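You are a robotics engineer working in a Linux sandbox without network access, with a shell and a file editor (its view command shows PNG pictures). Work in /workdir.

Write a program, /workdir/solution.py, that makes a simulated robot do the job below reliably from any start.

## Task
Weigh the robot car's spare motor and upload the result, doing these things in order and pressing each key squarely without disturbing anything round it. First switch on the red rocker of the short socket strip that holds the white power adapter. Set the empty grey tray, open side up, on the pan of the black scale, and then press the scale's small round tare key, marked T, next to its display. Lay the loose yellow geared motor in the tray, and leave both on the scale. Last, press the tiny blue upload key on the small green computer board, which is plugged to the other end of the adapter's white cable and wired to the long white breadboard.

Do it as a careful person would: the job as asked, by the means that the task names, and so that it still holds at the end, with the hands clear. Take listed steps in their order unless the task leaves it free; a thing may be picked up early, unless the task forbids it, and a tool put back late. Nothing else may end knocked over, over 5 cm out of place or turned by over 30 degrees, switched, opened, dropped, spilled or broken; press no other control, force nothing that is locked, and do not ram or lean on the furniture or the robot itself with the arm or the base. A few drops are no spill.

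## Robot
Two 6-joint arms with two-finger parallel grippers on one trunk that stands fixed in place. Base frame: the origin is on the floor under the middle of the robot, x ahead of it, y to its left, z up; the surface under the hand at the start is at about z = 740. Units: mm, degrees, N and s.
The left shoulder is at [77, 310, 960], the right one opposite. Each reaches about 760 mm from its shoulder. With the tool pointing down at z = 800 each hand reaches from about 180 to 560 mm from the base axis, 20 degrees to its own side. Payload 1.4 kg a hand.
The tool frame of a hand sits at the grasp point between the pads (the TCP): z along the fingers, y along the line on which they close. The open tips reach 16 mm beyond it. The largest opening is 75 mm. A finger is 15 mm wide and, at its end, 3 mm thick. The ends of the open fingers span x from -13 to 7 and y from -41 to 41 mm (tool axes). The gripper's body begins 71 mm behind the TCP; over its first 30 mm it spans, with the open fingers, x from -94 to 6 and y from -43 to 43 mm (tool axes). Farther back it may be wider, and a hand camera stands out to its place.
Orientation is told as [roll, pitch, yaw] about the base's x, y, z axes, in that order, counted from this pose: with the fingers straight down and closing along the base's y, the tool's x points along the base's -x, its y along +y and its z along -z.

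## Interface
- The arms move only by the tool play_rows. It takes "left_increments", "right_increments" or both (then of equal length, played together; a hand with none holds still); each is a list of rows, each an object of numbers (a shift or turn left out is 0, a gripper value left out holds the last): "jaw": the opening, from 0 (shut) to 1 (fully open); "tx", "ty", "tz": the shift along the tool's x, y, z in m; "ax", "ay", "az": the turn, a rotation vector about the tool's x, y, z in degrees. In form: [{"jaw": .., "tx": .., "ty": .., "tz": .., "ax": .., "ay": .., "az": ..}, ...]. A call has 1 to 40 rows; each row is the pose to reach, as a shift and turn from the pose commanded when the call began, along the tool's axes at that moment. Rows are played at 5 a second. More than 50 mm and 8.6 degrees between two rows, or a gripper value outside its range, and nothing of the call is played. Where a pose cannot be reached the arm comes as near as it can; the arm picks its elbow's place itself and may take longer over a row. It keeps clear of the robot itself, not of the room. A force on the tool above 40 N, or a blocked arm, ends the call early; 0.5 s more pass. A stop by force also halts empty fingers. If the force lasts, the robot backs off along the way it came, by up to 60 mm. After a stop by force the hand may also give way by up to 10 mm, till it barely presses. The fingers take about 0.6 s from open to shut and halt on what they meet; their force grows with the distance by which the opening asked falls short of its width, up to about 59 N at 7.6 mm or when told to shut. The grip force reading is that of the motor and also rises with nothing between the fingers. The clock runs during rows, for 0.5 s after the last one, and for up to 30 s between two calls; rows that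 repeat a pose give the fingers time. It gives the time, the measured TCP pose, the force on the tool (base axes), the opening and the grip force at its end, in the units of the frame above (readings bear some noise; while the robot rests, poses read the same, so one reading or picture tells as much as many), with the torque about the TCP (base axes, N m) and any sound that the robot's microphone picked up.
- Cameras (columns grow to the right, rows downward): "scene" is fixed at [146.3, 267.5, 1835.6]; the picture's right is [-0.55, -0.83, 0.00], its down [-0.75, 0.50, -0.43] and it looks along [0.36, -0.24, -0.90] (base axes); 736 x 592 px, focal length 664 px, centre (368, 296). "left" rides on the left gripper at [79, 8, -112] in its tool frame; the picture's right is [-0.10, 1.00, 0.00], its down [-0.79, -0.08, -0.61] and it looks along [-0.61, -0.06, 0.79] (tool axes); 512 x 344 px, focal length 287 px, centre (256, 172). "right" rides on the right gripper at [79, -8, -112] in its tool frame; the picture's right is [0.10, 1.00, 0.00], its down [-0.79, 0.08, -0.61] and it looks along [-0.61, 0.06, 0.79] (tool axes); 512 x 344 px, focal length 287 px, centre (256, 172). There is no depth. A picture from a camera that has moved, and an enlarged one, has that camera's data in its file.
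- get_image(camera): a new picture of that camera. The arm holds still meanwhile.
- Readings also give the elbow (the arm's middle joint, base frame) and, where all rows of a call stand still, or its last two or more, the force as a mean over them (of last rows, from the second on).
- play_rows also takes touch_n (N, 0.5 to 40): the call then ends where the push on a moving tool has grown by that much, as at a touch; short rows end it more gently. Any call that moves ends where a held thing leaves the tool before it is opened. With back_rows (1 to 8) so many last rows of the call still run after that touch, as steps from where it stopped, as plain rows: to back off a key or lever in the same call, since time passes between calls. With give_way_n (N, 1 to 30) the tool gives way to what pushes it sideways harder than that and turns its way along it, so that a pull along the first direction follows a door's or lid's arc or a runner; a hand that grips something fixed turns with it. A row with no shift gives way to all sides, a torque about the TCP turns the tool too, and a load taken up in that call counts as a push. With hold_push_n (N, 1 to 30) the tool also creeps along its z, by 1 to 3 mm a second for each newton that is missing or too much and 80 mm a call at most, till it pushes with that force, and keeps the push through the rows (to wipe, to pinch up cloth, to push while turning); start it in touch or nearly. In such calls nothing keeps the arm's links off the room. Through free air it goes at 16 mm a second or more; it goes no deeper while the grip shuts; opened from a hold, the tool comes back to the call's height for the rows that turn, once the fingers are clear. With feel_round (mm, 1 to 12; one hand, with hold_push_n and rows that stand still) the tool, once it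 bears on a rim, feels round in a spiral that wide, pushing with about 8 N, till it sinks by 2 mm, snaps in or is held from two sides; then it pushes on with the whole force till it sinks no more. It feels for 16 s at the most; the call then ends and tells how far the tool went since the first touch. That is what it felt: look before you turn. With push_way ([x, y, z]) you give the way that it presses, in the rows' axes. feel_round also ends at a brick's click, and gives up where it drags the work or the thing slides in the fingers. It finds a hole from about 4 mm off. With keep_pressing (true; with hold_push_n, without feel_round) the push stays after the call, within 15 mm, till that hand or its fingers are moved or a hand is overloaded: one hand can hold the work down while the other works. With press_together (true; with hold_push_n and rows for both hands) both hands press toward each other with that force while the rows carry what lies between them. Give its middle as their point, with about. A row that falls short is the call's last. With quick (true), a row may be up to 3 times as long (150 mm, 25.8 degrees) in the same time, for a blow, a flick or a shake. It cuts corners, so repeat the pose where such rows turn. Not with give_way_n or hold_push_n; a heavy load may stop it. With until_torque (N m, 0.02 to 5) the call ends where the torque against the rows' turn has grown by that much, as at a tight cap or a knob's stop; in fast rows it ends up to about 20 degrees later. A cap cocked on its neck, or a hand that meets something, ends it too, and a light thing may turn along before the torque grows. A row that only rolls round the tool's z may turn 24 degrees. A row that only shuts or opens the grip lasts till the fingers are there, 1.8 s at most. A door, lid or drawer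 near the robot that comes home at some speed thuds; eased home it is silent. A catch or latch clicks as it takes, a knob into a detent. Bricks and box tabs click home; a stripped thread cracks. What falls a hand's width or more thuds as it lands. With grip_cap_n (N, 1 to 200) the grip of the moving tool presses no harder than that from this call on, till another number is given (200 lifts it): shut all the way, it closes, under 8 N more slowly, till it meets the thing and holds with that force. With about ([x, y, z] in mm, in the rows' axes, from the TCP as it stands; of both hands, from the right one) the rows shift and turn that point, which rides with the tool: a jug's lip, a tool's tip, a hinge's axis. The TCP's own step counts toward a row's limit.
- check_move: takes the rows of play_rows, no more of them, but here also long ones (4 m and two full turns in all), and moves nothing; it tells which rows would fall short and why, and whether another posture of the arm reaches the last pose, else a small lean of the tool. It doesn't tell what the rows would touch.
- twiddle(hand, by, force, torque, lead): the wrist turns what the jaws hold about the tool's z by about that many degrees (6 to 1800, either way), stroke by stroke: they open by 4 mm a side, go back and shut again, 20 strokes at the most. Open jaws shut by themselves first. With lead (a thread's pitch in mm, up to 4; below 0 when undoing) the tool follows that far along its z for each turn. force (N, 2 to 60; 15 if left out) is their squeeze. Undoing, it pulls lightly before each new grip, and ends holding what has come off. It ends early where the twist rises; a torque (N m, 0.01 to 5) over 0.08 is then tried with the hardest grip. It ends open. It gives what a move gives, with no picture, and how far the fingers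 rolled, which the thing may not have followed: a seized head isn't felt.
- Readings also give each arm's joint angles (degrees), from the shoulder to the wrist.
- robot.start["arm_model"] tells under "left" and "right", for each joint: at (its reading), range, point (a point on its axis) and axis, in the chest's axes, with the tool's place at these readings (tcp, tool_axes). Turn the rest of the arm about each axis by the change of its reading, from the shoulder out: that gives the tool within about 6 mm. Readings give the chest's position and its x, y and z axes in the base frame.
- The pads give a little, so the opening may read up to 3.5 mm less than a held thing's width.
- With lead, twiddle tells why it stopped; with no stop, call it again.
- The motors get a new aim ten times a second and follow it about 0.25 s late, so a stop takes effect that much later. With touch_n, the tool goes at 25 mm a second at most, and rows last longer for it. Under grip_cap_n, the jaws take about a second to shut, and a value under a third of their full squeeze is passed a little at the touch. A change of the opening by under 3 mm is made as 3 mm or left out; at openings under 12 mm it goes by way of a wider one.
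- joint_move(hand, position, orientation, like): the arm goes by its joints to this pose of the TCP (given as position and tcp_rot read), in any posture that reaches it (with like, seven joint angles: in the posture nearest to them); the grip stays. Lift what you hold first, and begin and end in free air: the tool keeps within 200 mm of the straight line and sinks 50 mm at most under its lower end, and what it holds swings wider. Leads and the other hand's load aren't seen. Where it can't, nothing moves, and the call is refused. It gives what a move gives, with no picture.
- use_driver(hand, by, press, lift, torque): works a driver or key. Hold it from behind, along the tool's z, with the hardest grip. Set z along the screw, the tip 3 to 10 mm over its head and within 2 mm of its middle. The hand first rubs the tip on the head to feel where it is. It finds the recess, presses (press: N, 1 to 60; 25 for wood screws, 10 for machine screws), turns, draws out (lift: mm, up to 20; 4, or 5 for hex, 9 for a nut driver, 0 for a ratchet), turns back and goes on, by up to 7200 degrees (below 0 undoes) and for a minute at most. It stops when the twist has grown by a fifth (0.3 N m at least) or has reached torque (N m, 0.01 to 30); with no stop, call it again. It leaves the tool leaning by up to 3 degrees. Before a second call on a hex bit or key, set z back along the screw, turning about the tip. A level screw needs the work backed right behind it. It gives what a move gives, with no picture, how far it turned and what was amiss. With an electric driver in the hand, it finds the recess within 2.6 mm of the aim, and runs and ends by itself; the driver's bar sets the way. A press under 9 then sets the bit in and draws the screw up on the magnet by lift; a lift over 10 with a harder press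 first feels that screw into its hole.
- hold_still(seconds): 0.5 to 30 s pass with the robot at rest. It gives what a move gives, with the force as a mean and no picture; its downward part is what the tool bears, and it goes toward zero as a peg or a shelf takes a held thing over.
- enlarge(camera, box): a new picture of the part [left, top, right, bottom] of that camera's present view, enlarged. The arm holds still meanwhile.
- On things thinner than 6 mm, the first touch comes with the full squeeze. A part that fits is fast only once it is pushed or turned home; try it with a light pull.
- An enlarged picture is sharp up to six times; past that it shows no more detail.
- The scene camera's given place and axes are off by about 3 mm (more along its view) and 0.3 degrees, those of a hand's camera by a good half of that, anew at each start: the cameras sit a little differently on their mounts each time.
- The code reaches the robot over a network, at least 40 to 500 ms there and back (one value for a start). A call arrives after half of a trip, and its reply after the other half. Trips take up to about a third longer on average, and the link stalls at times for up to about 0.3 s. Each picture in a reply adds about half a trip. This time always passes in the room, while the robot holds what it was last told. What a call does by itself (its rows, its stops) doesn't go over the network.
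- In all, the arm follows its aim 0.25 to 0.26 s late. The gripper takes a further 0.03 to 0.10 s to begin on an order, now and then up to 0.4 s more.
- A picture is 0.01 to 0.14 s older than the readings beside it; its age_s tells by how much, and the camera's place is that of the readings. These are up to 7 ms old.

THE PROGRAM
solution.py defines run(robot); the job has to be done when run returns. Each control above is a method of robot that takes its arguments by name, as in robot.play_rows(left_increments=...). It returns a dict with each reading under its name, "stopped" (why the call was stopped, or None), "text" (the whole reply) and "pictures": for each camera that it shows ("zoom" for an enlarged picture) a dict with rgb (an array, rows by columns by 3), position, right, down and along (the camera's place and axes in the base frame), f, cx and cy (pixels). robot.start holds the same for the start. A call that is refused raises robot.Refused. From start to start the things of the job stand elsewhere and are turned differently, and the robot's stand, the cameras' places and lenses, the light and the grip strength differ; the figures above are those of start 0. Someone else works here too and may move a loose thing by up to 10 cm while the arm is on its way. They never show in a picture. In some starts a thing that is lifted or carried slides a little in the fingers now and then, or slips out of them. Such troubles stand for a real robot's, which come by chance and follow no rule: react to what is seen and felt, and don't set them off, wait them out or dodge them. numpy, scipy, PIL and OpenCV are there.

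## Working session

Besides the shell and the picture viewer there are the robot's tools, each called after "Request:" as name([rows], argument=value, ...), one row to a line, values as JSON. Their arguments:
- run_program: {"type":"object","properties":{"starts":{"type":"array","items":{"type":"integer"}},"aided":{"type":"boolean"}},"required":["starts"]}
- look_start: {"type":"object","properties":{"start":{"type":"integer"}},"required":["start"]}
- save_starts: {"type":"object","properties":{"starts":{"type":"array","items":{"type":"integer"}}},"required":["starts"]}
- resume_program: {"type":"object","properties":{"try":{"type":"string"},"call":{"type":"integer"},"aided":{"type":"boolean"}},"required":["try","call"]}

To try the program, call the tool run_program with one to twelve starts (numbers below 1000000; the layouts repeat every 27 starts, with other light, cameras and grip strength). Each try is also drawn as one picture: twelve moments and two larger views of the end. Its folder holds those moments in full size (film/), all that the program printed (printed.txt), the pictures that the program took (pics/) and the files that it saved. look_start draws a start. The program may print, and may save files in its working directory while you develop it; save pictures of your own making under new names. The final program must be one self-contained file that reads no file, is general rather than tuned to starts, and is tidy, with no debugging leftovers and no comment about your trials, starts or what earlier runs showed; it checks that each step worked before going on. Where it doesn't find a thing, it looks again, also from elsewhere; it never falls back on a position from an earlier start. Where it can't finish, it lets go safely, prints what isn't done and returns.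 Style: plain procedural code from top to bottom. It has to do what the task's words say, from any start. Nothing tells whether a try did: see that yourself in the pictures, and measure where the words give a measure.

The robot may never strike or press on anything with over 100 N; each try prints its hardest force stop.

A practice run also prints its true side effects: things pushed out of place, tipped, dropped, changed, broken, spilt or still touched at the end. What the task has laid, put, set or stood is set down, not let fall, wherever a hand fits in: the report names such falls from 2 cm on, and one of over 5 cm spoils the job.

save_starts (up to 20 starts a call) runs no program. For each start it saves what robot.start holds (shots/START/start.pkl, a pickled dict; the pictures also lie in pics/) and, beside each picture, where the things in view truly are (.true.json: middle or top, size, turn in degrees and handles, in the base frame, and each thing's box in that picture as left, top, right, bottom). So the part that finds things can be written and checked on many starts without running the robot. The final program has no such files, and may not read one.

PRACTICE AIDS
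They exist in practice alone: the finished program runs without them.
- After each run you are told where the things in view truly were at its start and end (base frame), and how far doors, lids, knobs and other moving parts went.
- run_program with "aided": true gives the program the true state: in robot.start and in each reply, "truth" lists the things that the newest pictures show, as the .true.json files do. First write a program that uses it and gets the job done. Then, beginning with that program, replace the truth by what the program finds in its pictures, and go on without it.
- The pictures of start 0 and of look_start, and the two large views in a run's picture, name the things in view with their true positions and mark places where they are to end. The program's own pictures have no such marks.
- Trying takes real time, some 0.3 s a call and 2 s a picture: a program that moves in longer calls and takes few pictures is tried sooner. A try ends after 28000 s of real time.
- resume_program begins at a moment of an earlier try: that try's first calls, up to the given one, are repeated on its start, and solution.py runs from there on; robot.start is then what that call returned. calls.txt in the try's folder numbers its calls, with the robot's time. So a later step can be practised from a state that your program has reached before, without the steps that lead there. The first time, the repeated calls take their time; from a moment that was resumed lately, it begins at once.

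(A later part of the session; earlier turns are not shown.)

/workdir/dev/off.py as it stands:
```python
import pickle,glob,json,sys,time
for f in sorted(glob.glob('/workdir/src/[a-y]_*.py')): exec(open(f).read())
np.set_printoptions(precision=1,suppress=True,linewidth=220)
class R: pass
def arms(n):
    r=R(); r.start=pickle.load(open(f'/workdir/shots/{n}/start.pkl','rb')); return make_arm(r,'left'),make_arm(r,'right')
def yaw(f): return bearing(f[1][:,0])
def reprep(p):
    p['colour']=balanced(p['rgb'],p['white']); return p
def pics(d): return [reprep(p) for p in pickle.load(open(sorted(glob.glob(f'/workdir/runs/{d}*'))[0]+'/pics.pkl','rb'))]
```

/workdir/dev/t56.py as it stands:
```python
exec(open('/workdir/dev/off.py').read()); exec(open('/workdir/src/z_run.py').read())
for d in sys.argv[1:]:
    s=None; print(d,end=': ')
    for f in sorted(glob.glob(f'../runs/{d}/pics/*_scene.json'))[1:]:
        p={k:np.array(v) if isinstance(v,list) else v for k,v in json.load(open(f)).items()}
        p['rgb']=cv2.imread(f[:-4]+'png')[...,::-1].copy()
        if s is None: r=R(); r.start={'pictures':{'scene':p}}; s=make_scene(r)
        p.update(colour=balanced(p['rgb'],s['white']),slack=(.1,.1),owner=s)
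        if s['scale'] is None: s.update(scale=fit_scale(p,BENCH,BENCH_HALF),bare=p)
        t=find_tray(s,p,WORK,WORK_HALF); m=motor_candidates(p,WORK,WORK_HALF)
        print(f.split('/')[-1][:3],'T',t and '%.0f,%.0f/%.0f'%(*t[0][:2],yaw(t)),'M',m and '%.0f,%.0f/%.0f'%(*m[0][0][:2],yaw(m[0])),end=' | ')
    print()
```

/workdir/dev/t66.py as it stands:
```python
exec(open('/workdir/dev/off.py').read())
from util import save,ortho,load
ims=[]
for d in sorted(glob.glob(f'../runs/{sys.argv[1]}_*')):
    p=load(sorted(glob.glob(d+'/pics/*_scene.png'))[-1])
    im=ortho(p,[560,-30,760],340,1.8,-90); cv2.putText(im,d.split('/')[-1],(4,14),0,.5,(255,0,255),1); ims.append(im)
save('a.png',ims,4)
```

```bash
cd /workdir/dev; python3 t56.py 062_start840 062_start841 062_start846; python3 t66.py 062
```

```text
062_start840: 002 T 365,-58/108 M 262,-75/82 | 044 T 365,-58/108 M 262,-75/82 | 103 T 540,-2/0 M 262,-75/82 | 140 T 540,-2/0 M 262,-75/82 | 155 T 540,-2/0 M 315,-88/97 | 200 T 542,0/0 M 541,-8/45 | 236 T 542,0/0 M 541,-8/45 | 
062_start841: 002 T 348,-80/12 M 405,-242/172 | 048 T 348,-80/12 M 405,-242/172 | 082 T 338,-8/12 M 405,-242/172 | 130 T 542,-55/0 M 405,-242/175 | 162 T 542,-55/0 M 405,-242/175 | 211 T 540,-52/0 M 516,-58/107 | 245 T 540,-52/0 M 516,-58/107 | 
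062_start846: 002 T 312,40/140 M 313,-224/-27 | 048 T 312,40/140 M 313,-224/-27 | 095 T 358,25/156 M 313,-224/-27 | 147 T 532,-52/0 M 313,-224/-27 | 182 T 532,-55/0 M 313,-224/-27 | 223 T 540,-52/0 M 519,-59/135 | 257 T 540,-52/0 M 519,-59/135 | 
```

View /workdir/dev/a.png

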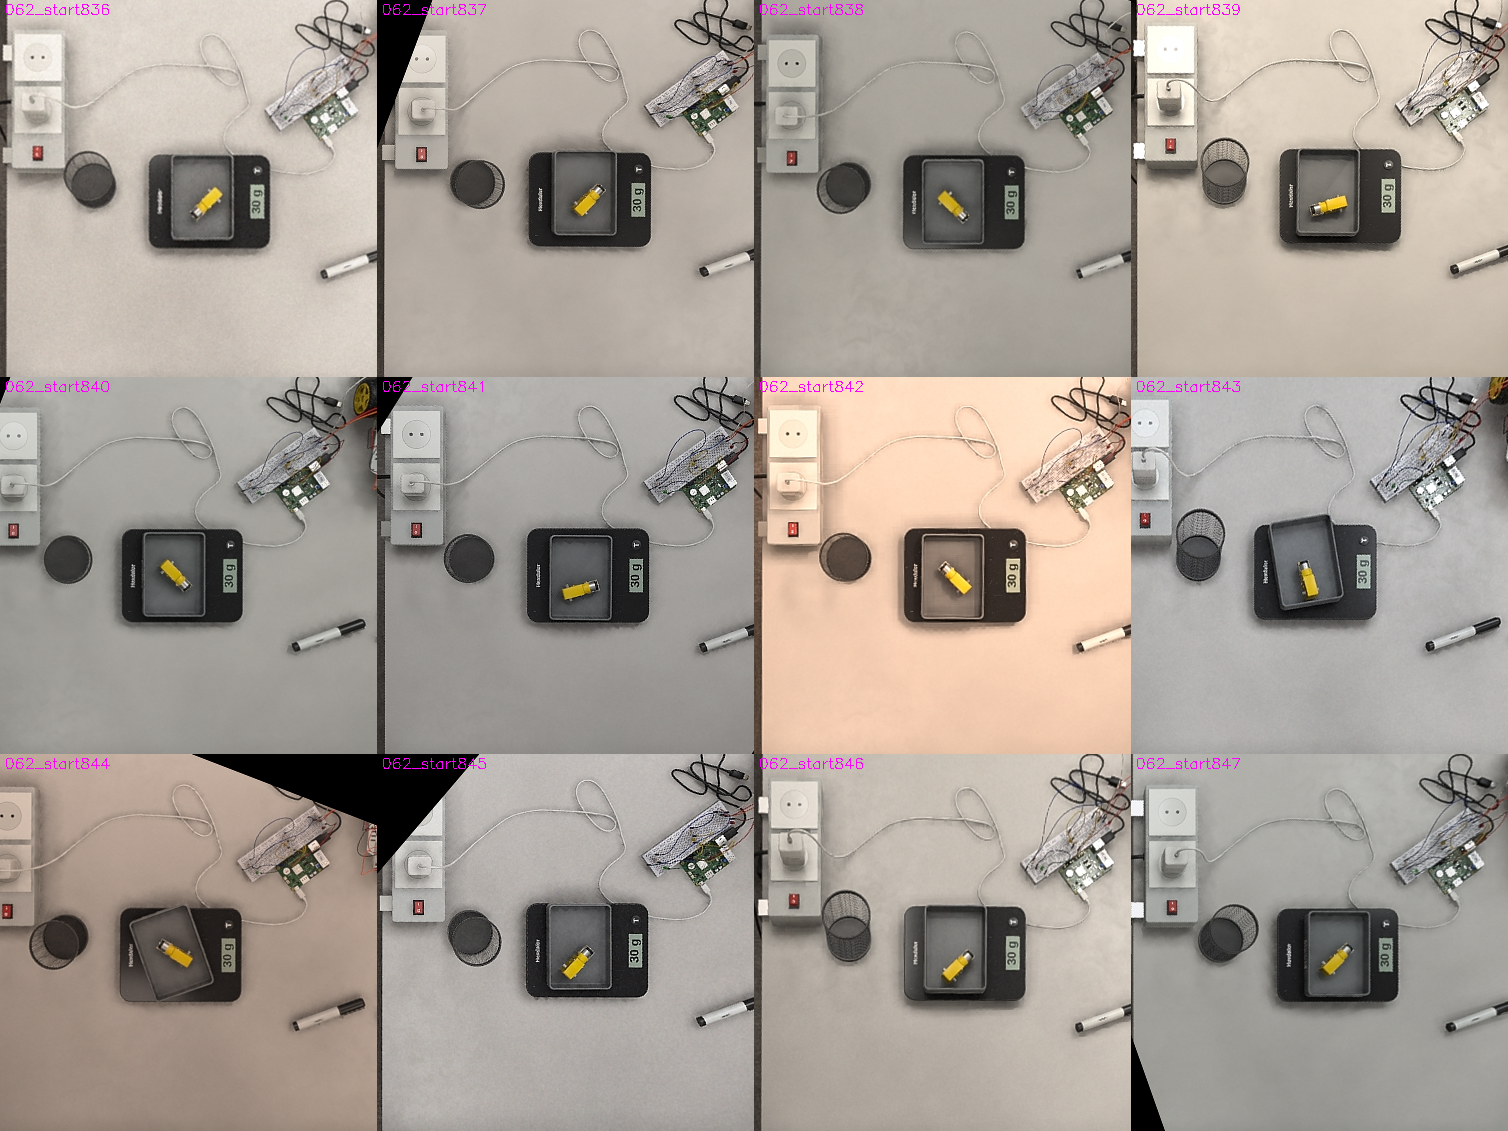

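Request:
run_program(starts=[848,849,850,851,852,853,854,855,856,857,858,859])

```text
start 848: the program ran to its end; ended at 261 s after 192 calls; force stops 0; side effects: none; picture: runs/063_start848/film.png
truly, at the start (base frame, mm): short socket rail switch middle [619.0, 235.0, 784.0], turned to -12.0 degrees (shut -12.0, open 12.0); grey recycling tray middle [364.0, -99.0, 751.0], turned 80.0 degrees; kitchen scale pan top [540.0, -52.0, 758.0], turned 0.0 degrees; kitchen scale tare button middle [595.0, -156.0, 759.0], slid to -0.0 (shut 0.0, open 2.0); geared motor middle [501.0, -227.0, 751.0], turned -149.0 degrees; grey recycling tray floor top [364.0, -99.0, 742.0], turned 80.0 degrees; marker pen middle [430.0, -340.0, 749.0], turned -70.0 degrees; kitchen scale middle [540.0, -70.0, 749.0], turned 0.0 degrees; pliers middle [427.0, -520.0, 748.0], turned -98.0 degrees
truly, at the end (base frame, mm): short socket rail switch middle [621.0, 235.0, 784.0], turned to 12.0 degrees (shut -12.0, open 12.0); grey recycling tray middle [541.0, -59.0, 769.0], turned -180.0 degrees; kitchen scale pan top [540.0, -52.0, 758.0], turned 0.0 degrees; kitchen scale tare button middle [595.0, -156.0, 759.0], slid to -0.0 (shut 0.0, open 2.0); geared motor middle [524.0, -70.0, 773.0], turned -134.0 degrees; grey recycling tray floor top [541.0, -59.0, 760.0], turned -180.0 degrees; pliers middle [427.0, -520.0, 748.0], turned -98.0 degrees; marker pen middle [430.0, -340.0, 749.0], turned -70.0 degrees; insulating tape middle [490.0, -690.0, 749.0], turned -90.0 degrees; empty tape core middle [435.0, -755.0, 749.0], turned -90.0 degrees
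truly, parts that move: short socket rail switch turns from -12 (shut) to 12 (open) degrees: -12 at the start, -12 to 12 on the way, 12 at the end; kitchen scale tare button slides from 0 (shut) to 2 (open) mm: -0 at the start, -0 to 2 on the way, -0 at the end; upload button slides from 0 (shut) to 1 (open) mm: -0 at the start, -0 to 1 on the way, -0 at the end
The motor is weighed and the result uploaded.

start 849: the program ran to its end; ended at 220 s after 179 calls; force stops 0; side effects: none; picture: runs/063_start849/film.png
truly, at the start (base frame, mm): short socket rail switch middle [619.0, 235.0, 784.0], turned to -12.0 degrees (shut -12.0, open 12.0); grey recycling tray middle [322.0, -134.0, 751.0], turned 63.0 degrees; kitchen scale pan top [540.0, -52.0, 758.0], turned 0.0 degrees; kitchen scale tare button middle [595.0, -156.0, 759.0], slid to -0.0 (shut 0.0, open 2.0); geared motor middle [451.0, -222.0, 751.0], turned -129.0 degrees; grey recycling tray floor top [322.0, -134.0, 742.0], turned 63.0 degrees; marker pen middle [430.0, -340.0, 749.0], turned -70.0 degrees; kitchen scale middle [540.0, -70.0, 749.0], turned 0.0 degrees; pliers middle [427.0, -520.0, 748.0], turned -98.0 degrees
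truly, at the end (base frame, mm): short socket rail switch middle [621.0, 235.0, 784.0], turned to 12.0 degrees (shut -12.0, open 12.0); grey recycling tray middle [542.0, -56.0, 769.0], turned -180.0 degrees; kitchen scale pan top [540.0, -52.0, 758.0], turned 0.0 degrees; kitchen scale tare button middle [595.0, -156.0, 759.0], slid to -0.0 (shut 0.0, open 2.0); geared motor middle [524.0, -58.0, 773.0], turned -165.0 degrees; grey recycling tray floor top [542.0, -56.0, 760.0], turned -180.0 degrees; pliers middle [427.0, -520.0, 748.0], turned -98.0 degrees; marker pen middle [430.0, -340.0, 749.0], turned -70.0 degrees; insulating tape middle [490.0, -690.0, 749.0], turned -90.0 degrees; empty tape core middle [435.0, -755.0, 749.0], turned -90.0 degrees
truly, parts that move: short socket rail switch turns from -12 (shut) to 12 (open) degrees: -12 at the start, -12 to 12 on the way, 12 at the end; kitchen scale tare button slides from 0 (shut) to 2 (open) mm: -0 at the start, -0 to 2 on the way, -0 at the end; upload button slides from 0 (shut) to 1 (open) mm: -0 at the start, -0 to 1 on the way, -0 at the end
The motor is weighed and the result uploaded.

start 850: the program ran to its end; ended at 236 s after 191 calls; force stops 0; side effects: none; picture: runs/063_start850/film.png
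truly, at the start (base frame, mm): short socket rail switch middle [619.0, 285.0, 784.0], turned to -12.0 degrees (shut -12.0, open 12.0); grey recycling tray middle [262.0, -48.0, 751.0], turned 88.0 degrees; kitchen scale pan top [540.0, -2.0, 758.0], turned 0.0 degrees; kitchen scale tare button middle [595.0, -106.0, 759.0], slid to -0.0 (shut 0.0, open 2.0); geared motor middle [410.0, -155.0, 751.0], turned 58.0 degrees; grey recycling tray floor top [262.0, -48.0, 742.0], turned 88.0 degrees; marker pen middle [430.0, -290.0, 749.0], turned -70.0 degrees; kitchen scale middle [540.0, -20.0, 749.0], turned 0.0 degrees
truly, at the end (base frame, mm): short socket rail switch middle [621.0, 285.0, 784.0], turned to 12.0 degrees (shut -12.0, open 12.0); grey recycling tray middle [552.0, -1.0, 769.0], turned 10.0 degrees; kitchen scale pan top [540.0, -2.0, 758.0], turned 0.0 degrees; kitchen scale tare button middle [595.0, -106.0, 759.0], slid to -0.0 (shut 0.0, open 2.0); geared motor middle [540.0, -4.0, 773.0], turned 105.0 degrees; grey recycling tray floor top [552.0, -1.0, 760.0], turned 10.0 degrees; pliers middle [427.0, -470.0, 748.0], turned -98.0 degrees; marker pen middle [430.0, -290.0, 749.0], turned -70.0 degrees; insulating tape middle [490.0, -640.0, 749.0], turned -90.0 degrees; empty tape core middle [435.0, -705.0, 749.0], turned -90.0 degrees
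truly, parts that move: short socket rail switch turns from -12 (shut) to 12 (open) degrees: -12 at the start, -12 to 12 on the way, 12 at the end; kitchen scale tare button slides from 0 (shut) to 2 (open) mm: -0 at the start, -0 to 2 on the way, -0 at the end; upload button slides from 0 (shut) to 1 (open) mm: -0 at the start, -0 to 1 on the way, -0 at the end
The motor is weighed and the result uploaded.

start 851: the program ran to its end; ended at 252 s after 190 calls; force stops 0; side effects: none; picture: runs/063_start851/film.png
truly, at the start (base frame, mm): short socket rail switch middle [619.0, 285.0, 784.0], turned to -12.0 degrees (shut -12.0, open 12.0); grey recycling tray middle [304.0, 47.0, 751.0], turned 125.0 degrees; kitchen scale pan top [540.0, -2.0, 758.0], turned 0.0 degrees; kitchen scale tare button middle [595.0, -106.0, 759.0], slid to -0.0 (shut 0.0, open 2.0); geared motor middle [223.0, -195.0, 751.0], turned 130.0 degrees; grey recycling tray floor top [304.0, 47.0, 742.0], turned 125.0 degrees; marker pen middle [430.0, -290.0, 749.0], turned -70.0 degrees; kitchen scale middle [540.0, -20.0, 749.0], turned 0.0 degrees; pliers middle [427.0, -470.0, 748.0], turned -98.0 degrees; computer power plug middle [651.0, -238.0, 744.0], turned -54.0 degrees
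truly, at the end (base frame, mm): short socket rail switch middle [621.0, 285.0, 784.0], turned to 12.0 degrees (shut -12.0, open 12.0); grey recycling tray middle [543.0, 1.0, 769.0], turned 10.0 degrees; kitchen scale pan top [540.0, -2.0, 758.0], turned 0.0 degrees; kitchen scale tare button middle [595.0, -106.0, 759.0], slid to -0.0 (shut 0.0, open 2.0); geared motor middle [543.0, 8.0, 773.0], turned -134.0 degrees; grey recycling tray floor top [543.0, 1.0, 760.0], turned 10.0 degrees; pliers middle [427.0, -470.0, 748.0], turned -98.0 degrees; marker pen middle [430.0, -290.0, 749.0], turned -70.0 degrees; insulating tape middle [490.0, -640.0, 749.0], turned -90.0 degrees; empty tape core middle [435.0, -705.0, 749.0], turned -90.0 degrees
truly, parts that move: short socket rail switch turns from -12 (shut) to 12 (open) degrees: -12 at the start, -12 to 12 on the way, 12 at the end; kitchen scale tare button slides from 0 (shut) to 2 (open) mm: -0 at the start, -0 to 2 on the way, -0 at the end; upload button slides from 0 (shut) to 1 (open) mm: -0 at the start, -0 to 1 on the way, -0 at the end
The motor is weighed and the result uploaded.

start 852: the program ran to its end; ended at 292 s after 197 calls; force stops 0; side effects: none; picture: runs/063_start852/film.png
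truly, at the start (base frame, mm): short socket rail switch middle [619.0, 235.0, 784.0], turned to -12.0 degrees (shut -12.0, open 12.0); grey recycling tray middle [266.0, -3.0, 751.0], turned -124.0 degrees; kitchen scale pan top [540.0, -52.0, 758.0], turned 0.0 degrees; kitchen scale tare button middle [595.0, -156.0, 759.0], slid to -0.0 (shut 0.0, open 2.0); geared motor middle [283.0, -212.0, 751.0], turned 141.0 degrees; grey recycling tray floor top [266.0, -3.0, 742.0], turned -124.0 degrees; kitchen scale middle [540.0, -70.0, 749.0], turned 0.0 degrees; marker pen middle [430.0, -340.0, 749.0], turned -70.0 degrees; pen pot middle [570.0, 140.0, 789.0], turned -90.0 degrees
truly, at the end (base frame, mm): short socket rail switch middle [621.0, 235.0, 784.0], turned to 12.0 degrees (shut -12.0, open 12.0); grey recycling tray middle [544.0, -54.0, 769.0], turned 0.0 degrees; kitchen scale pan top [540.0, -52.0, 758.0], turned 0.0 degrees; kitchen scale tare button middle [595.0, -156.0, 759.0], slid to -0.0 (shut 0.0, open 2.0); geared motor middle [515.0, -55.0, 773.0], turned 15.0 degrees; grey recycling tray floor top [544.0, -54.0, 760.0], turned 0.0 degrees; pliers middle [427.0, -520.0, 748.0], turned -98.0 degrees; marker pen middle [430.0, -340.0, 749.0], turned -70.0 degrees; insulating tape middle [490.0, -690.0, 749.0], turned -90.0 degrees; empty tape core middle [435.0, -755.0, 749.0], turned -90.0 degrees
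truly, parts that move: short socket rail switch turns from -12 (shut) to 12 (open) degrees: -12 at the start, -12 to 12 on the way, 12 at the end; kitchen scale tare button slides from 0 (shut) to 2 (open) mm: -0 at the start, -0 to 2 on the way, -0 at the end; upload button slides from 0 (shut) to 1 (open) mm: -0 at the start, -0 to 1 on the way, -0 at the end
The motor is weighed and the result uploaded.

start 853: the program ran to its end; ended at 276 s after 214 calls; force stops 0; side effects: none; picture: runs/063_start853/film.png
truly, at the start (base frame, mm): short socket rail switch middle [619.0, 235.0, 784.0], turned to -12.0 degrees (shut -12.0, open 12.0); grey recycling tray middle [256.0, -37.0, 751.0], turned -91.0 degrees; kitchen scale pan top [540.0, -52.0, 758.0], turned 0.0 degrees; kitchen scale tare button middle [595.0, -156.0, 759.0], slid to -0.0 (shut 0.0, open 2.0); geared motor middle [224.0, -220.0, 751.0], turned -131.0 degrees; grey recycling tray floor top [256.0, -37.0, 742.0], turned -91.0 degrees; marker pen middle [430.0, -340.0, 749.0], turned -70.0 degrees; kitchen scale middle [540.0, -70.0, 749.0], turned 0.0 degrees; pliers middle [427.0, -520.0, 748.0], turned -98.0 degrees
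truly, at the end (base frame, mm): short socket rail switch middle [621.0, 235.0, 784.0], turned to 12.0 degrees (shut -12.0, open 12.0); grey recycling tray middle [546.0, -53.0, 769.0], turned 0.0 degrees; kitchen scale pan top [540.0, -52.0, 758.0], turned 0.0 degrees; kitchen scale tare button middle [595.0, -156.0, 759.0], slid to -0.0 (shut 0.0, open 2.0); geared motor middle [514.0, -66.0, 773.0], turned -165.0 degrees; grey recycling tray floor top [546.0, -53.0, 760.0], turned 0.0 degrees; pliers middle [427.0, -520.0, 748.0], turned -98.0 degrees; marker pen middle [430.0, -340.0, 749.0], turned -70.0 degrees; insulating tape middle [490.0, -690.0, 749.0], turned -90.0 degrees; empty tape core middle [435.0, -755.0, 749.0], turned -90.0 degrees
truly, parts that move: short socket rail switch turns from -12 (shut) to 12 (open) degrees: -12 at the start, -12 to 12 on the way, 12 at the end; kitchen scale tare button slides from 0 (shut) to 2 (open) mm: -0 at the start, -0 to 2 on the way, -0 at the end; upload button slides from 0 (shut) to 1 (open) mm: -0 at the start, -0 to 1 on the way, -0 at the end
Trouble: the right hand camera does not find a thing where it was seen
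The motor is weighed and the result uploaded.

start 854: the program ran to its end; ended at 290 s after 197 calls; force stops 0; side effects: none; picture: runs/063_start854/film.png
truly, at the start (base frame, mm): short socket rail switch middle [619.0, 235.0, 784.0], turned to -12.0 degrees (shut -12.0, open 12.0); grey recycling tray middle [331.0, -3.0, 751.0], turned 131.0 degrees; kitchen scale pan top [540.0, -52.0, 758.0], turned 0.0 degrees; kitchen scale tare button middle [595.0, -156.0, 759.0], slid to -0.0 (shut 0.0, open 2.0); geared motor middle [312.0, -278.0, 751.0], turned 79.0 degrees; grey recycling tray floor top [331.0, -3.0, 742.0], turned 131.0 degrees; marker pen middle [430.0, -340.0, 749.0], turned -70.0 degrees; kitchen scale middle [540.0, -70.0, 749.0], turned 0.0 degrees
truly, at the end (base frame, mm): short socket rail switch middle [621.0, 235.0, 784.0], turned to 12.0 degrees (shut -12.0, open 12.0); grey recycling tray middle [543.0, -59.0, 769.0], turned 180.0 degrees; kitchen scale pan top [540.0, -52.0, 758.0], turned 0.0 degrees; kitchen scale tare button middle [595.0, -156.0, 759.0], slid to -0.0 (shut 0.0, open 2.0); geared motor middle [522.0, -62.0, 773.0], turned 15.0 degrees; grey recycling tray floor top [543.0, -59.0, 760.0], turned 180.0 degrees; pliers middle [427.0, -520.0, 748.0], turned -98.0 degrees; marker pen middle [430.0, -340.0, 749.0], turned -70.0 degrees; insulating tape middle [490.0, -690.0, 749.0], turned -90.0 degrees; empty tape core middle [435.0, -755.0, 749.0], turned -90.0 degrees
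truly, parts that move: short socket rail switch turns from -12 (shut) to 12 (open) degrees: -12 at the start, -12 to 12 on the way, 12 at the end; kitchen scale tare button slides from 0 (shut) to 2 (open) mm: -0 at the start, -0 to 2 on the way, -0 at the end; upload button slides from 0 (shut) to 1 (open) mm: -0 at the start, -0 to 1 on the way, -0 at the end
The motor is weighed and the result uploaded.

start 855: the program ran to its end; ended at 277 s after 183 calls; force stops 0; side effects: none; picture: runs/063_start855/film.png
truly, at the start (base frame, mm): short socket rail switch middle [619.0, 235.0, 784.0], turned to -12.0 degrees (shut -12.0, open 12.0); grey recycling tray middle [253.0, -84.0, 751.0], turned -41.0 degrees; kitchen scale pan top [540.0, -52.0, 758.0], turned 0.0 degrees; kitchen scale tare button middle [595.0, -156.0, 759.0], slid to -0.0 (shut 0.0, open 2.0); geared motor middle [333.0, -210.0, 751.0], turned 71.0 degrees; grey recycling tray floor top [253.0, -84.0, 742.0], turned -41.0 degrees; marker pen middle [430.0, -340.0, 749.0], turned -70.0 degrees; kitchen scale middle [540.0, -70.0, 749.0], turned 0.0 degrees
truly, at the end (base frame, mm): short socket rail switch middle [621.0, 235.0, 784.0], turned to 12.0 degrees (shut -12.0, open 12.0); grey recycling tray middle [546.0, -50.0, 769.0], turned 179.0 degrees; kitchen scale pan top [540.0, -52.0, 758.0], turned 0.0 degrees; kitchen scale tare button middle [595.0, -156.0, 759.0], slid to -0.0 (shut 0.0, open 2.0); geared motor middle [522.0, -47.0, 773.0], turned 15.0 degrees; grey recycling tray floor top [546.0, -50.0, 760.0], turned 179.0 degrees; pliers middle [427.0, -520.0, 748.0], turned -98.0 degrees; marker pen middle [430.0, -340.0, 749.0],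 turned -70.0 degrees; insulating tape middle [490.0, -690.0, 749.0], turned -90.0 degrees; empty tape core middle [435.0, -755.0, 749.0], turned -90.0 degrees
truly, parts that move: short socket rail switch turns from -12 (shut) to 12 (open) degrees: -12 at the start, -12 to 12 on the way, 12 at the end; kitchen scale tare button slides from 0 (shut) to 2 (open) mm: -0 at the start, -0 to 2 on the way, -0 at the end; upload button slides from 0 (shut) to 1 (open) mm: -0 at the start, -0 to 1 on the way, -0 at the end
The motor is weighed and the result uploaded.

start 856: the program ran to its end; ended at 239 s after 176 calls; force stops 0; side effects: none; picture: runs/063_start856/film.png
truly, at the start (base frame, mm): short socket rail switch middle [619.0, 285.0, 784.0], turned to -12.0 degrees (shut -12.0, open 12.0); grey recycling tray middle [269.0, 22.0, 751.0], turned -115.0 degrees; kitchen scale pan top [540.0, -2.0, 758.0], turned 0.0 degrees; kitchen scale tare button middle [595.0, -106.0, 759.0], slid to -0.0 (shut 0.0, open 2.0); geared motor middle [356.0, -124.0, 751.0], turned 48.0 degrees; grey recycling tray floor top [269.0, 22.0, 742.0], turned -115.0 degrees; marker pen middle [430.0, -290.0, 749.0], turned -70.0 degrees; kitchen scale middle [540.0, -20.0, 749.0], turned 0.0 degrees
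truly, at the end (base frame, mm): short socket rail switch middle [621.0, 285.0, 784.0], turned to 12.0 degrees (shut -12.0, open 12.0); grey recycling tray middle [543.0, -8.0, 769.0], turned 0.0 degrees; kitchen scale pan top [540.0, -2.0, 758.0], turned 0.0 degrees; kitchen scale tare button middle [595.0, -106.0, 759.0], slid to -0.0 (shut 0.0, open 2.0); geared motor middle [536.0, -9.0, 773.0], turned 90.0 degrees; grey recycling tray floor top [543.0, -8.0, 760.0], turned 0.0 degrees; pliers middle [427.0, -470.0, 748.0], turned -98.0 degrees; marker pen middle [430.0, -290.0, 749.0], turned -70.0 degrees; insulating tape middle [490.0, -640.0, 749.0], turned -90.0 degrees; empty tape core middle [435.0, -705.0, 749.0], turned -90.0 degrees
truly, parts that move: short socket rail switch turns from -12 (shut) to 12 (open) degrees: -12 at the start, -12 to 12 on the way, 12 at the end; kitchen scale tare button slides from 0 (shut) to 2 (open) mm: -0 at the start, -0 to 2 on the way, -0 at the end; tester plunger slides from 0 (shut) to 8 (open) mm: -0 at the start, -0 to -0 on the way, -0 at the end; upload button slides from 0 (shut) to 1 (open) mm: -0 at the start, -0 to 1 on the way, -0 at the end
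The motor is weighed and the result uploaded.

start 857: the program ran to its end; ended at 293 s after 191 calls; force stops 0; side effects: none; picture: runs/063_start857/film.png
truly, at the start (base frame, mm): short socket rail switch middle [619.0, 285.0, 784.0], turned to -12.0 degrees (shut -12.0, open 12.0); grey recycling tray middle [264.0, 75.0, 751.0], turned -145.0 degrees; kitchen scale pan top [540.0, -2.0, 758.0], turned 0.0 degrees; kitchen scale tare button middle [595.0, -106.0, 759.0], slid to -0.0 (shut 0.0, open 2.0); geared motor middle [246.0, -87.0, 751.0], turned -175.0 degrees; grey recycling tray floor top [264.0, 75.0, 742.0], turned -145.0 degrees; marker pen middle [430.0, -290.0, 749.0], turned -70.0 degrees; kitchen scale middle [540.0, -20.0, 749.0], turned 0.0 degrees
truly, at the end (base frame, mm): short socket rail switch middle [621.0, 285.0, 784.0], turned to 12.0 degrees (shut -12.0, open 12.0); grey recycling tray middle [534.0, -8.0, 769.0], turned 19.0 degrees; kitchen scale pan top [540.0, -2.0, 758.0], turned 0.0 degrees; kitchen scale tare button middle [595.0, -106.0, 759.0], slid to -0.0 (shut 0.0, open 2.0); geared motor middle [505.0, -15.0, 773.0], turned 15.0 degrees; grey recycling tray floor top [534.0, -8.0, 760.0], turned 19.0 degrees; pliers middle [427.0, -470.0, 748.0], turned -98.0 degrees; marker pen middle [430.0, -290.0, 749.0], turned -70.0 degrees; insulating tape middle [490.0, -640.0, 749.0], turned -90.0 degrees; empty tape core middle [435.0, -705.0, 749.0], turned -90.0 degrees
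truly, parts that move: short socket rail switch turns from -12 (shut) to 12 (open) degrees: -12 at the start, -12 to 12 on the way, 12 at the end; kitchen scale tare button slides from 0 (shut) to 2 (open) mm: -0 at the start, -0 to 2 on the way, -0 at the end; upload button slides from 0 (shut) to 1 (open) mm: -0 at the start, -0 to 1 on the way, -0 at the end
The motor is weighed and the result uploaded.

start 858: the program ran to its end; ended at 249 s after 186 calls; force stops 0; side effects: none; picture: runs/063_start858/film.png
truly, at the start (base frame, mm): short socket rail switch middle [619.0, 235.0, 784.0], turned to -12.0 degrees (shut -12.0, open 12.0); grey recycling tray middle [349.0, 61.0, 751.0], turned 105.0 degrees; kitchen scale pan top [540.0, -52.0, 758.0], turned 0.0 degrees; kitchen scale tare button middle [595.0, -156.0, 759.0], slid to -0.0 (shut 0.0, open 2.0); geared motor middle [307.0, -181.0, 751.0], turned 52.0 degrees; grey recycling tray floor top [349.0, 61.0, 742.0], turned 105.0 degrees; marker pen middle [430.0, -340.0, 749.0], turned -70.0 degrees; kitchen scale middle [540.0, -70.0, 749.0], turned 0.0 degrees
truly, at the end (base frame, mm): short socket rail switch middle [621.0, 235.0, 784.0], turned to 12.0 degrees (shut -12.0, open 12.0); grey recycling tray middle [552.0, -56.0, 769.0], turned 8.0 degrees; kitchen scale pan top [540.0, -52.0, 758.0], turned 0.0 degrees; kitchen scale tare button middle [595.0, -156.0, 759.0], slid to -0.0 (shut 0.0, open 2.0); geared motor middle [548.0, -61.0, 773.0], turned 105.0 degrees; grey recycling tray floor top [552.0, -56.0, 760.0], turned 8.0 degrees; pliers middle [427.0, -520.0, 748.0], turned -98.0 degrees; marker pen middle [430.0, -340.0, 749.0], turned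 -70.0 degrees; insulating tape middle [490.0, -690.0, 749.0], turned -90.0 degrees; empty tape core middle [435.0, -755.0, 749.0], turned -90.0 degrees
truly, parts that move: short socket rail switch turns from -12 (shut) to 12 (open) degrees: -12 at the start, -12 to 12 on the way, 12 at the end; kitchen scale tare button slides from 0 (shut) to 2 (open) mm: -0 at the start, -0 to 2 on the way, -0 at the end; upload button slides from 0 (shut) to 1 (open) mm: -0 at the start, -0 to 1 on the way, -0 at the end
The motor is weighed and the result uploaded.

start 859: the program ran to its end; ended at 244 s after 191 calls; force stops 0; side effects: none; picture: runs/063_start859/film.png
truly, at the start (base frame, mm): short socket rail switch middle [619.0, 235.0, 784.0], turned to -12.0 degrees (shut -12.0, open 12.0); grey recycling tray middle [279.0, -36.0, 751.0], turned 153.0 degrees; kitchen scale pan top [540.0, -52.0, 758.0], turned 0.0 degrees; kitchen scale tare button middle [595.0, -156.0, 759.0], slid to -0.0 (shut 0.0, open 2.0); geared motor middle [241.0, -240.0, 751.0], turned -155.0 degrees; grey recycling tray floor top [279.0, -36.0, 742.0], turned 153.0 degrees; marker pen middle [430.0, -340.0, 749.0], turned -70.0 degrees; kitchen scale middle [540.0, -70.0, 749.0], turned 0.0 degrees
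truly, at the end (base frame, mm): short socket rail switch middle [621.0, 235.0, 784.0], turned to 12.0 degrees (shut -12.0, open 12.0); grey recycling tray middle [544.0, -56.0, 769.0], turned 10.0 degrees; kitchen scale pan top [540.0, -52.0, 758.0], turned 0.0 degrees; kitchen scale tare button middle [595.0, -156.0, 759.0], slid to -0.0 (shut 0.0, open 2.0); geared motor middle [530.0, -56.0, 773.0], turned -165.0 degrees; grey recycling tray floor top [544.0, -56.0, 760.0], turned 10.0 degrees; pliers middle [427.0, -520.0, 748.0], turned -98.0 degrees; marker pen middle [430.0, -340.0, 749.0], turned -70.0 degrees; insulating tape middle [490.0, -690.0, 749.0], turned -90.0 degrees; empty tape core middle [435.0, -755.0, 749.0], turned -90.0 degrees
truly, parts that move: short socket rail switch turns from -12 (shut) to 12 (open) degrees: -12 at the start, -12 to 12 on the way, 12 at the end; kitchen scale tare button slides from 0 (shut) to 2 (open) mm: -0 at the start, -0 to 2 on the way, -0 at the end; upload button slides from 0 (shut) to 1 (open) mm: -0 at the start, -0 to 1 on the way, -0 at the end
The motor is weighed and the result uploaded.
```

```bash
cd /workdir/dev; python3 t56.py 063_start853; python3 t66.py 063; grep -l "tester" ../shots/*/pics/*.true.json 2>/dev/null | head -3; grep -h -A12 '"tester' ../shots/*/pics/*.true.json 2>/dev/null | head -30
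```

```text
063_start853: 002 T 260,-38/88 M 231,-221/-45 | 050 T 260,-38/88 M 231,-221/-45 | 088 T 320,-110/88 M 231,-221/-45 | 139 T 548,-58/0 M 230,-220/-45 | 171 T 548,-58/0 M 231,-221/-45 | 213 T 552,-55/0 M 528,-68/-73 | 244 T 552,-55/0 M 528,-68/-73 | 
```

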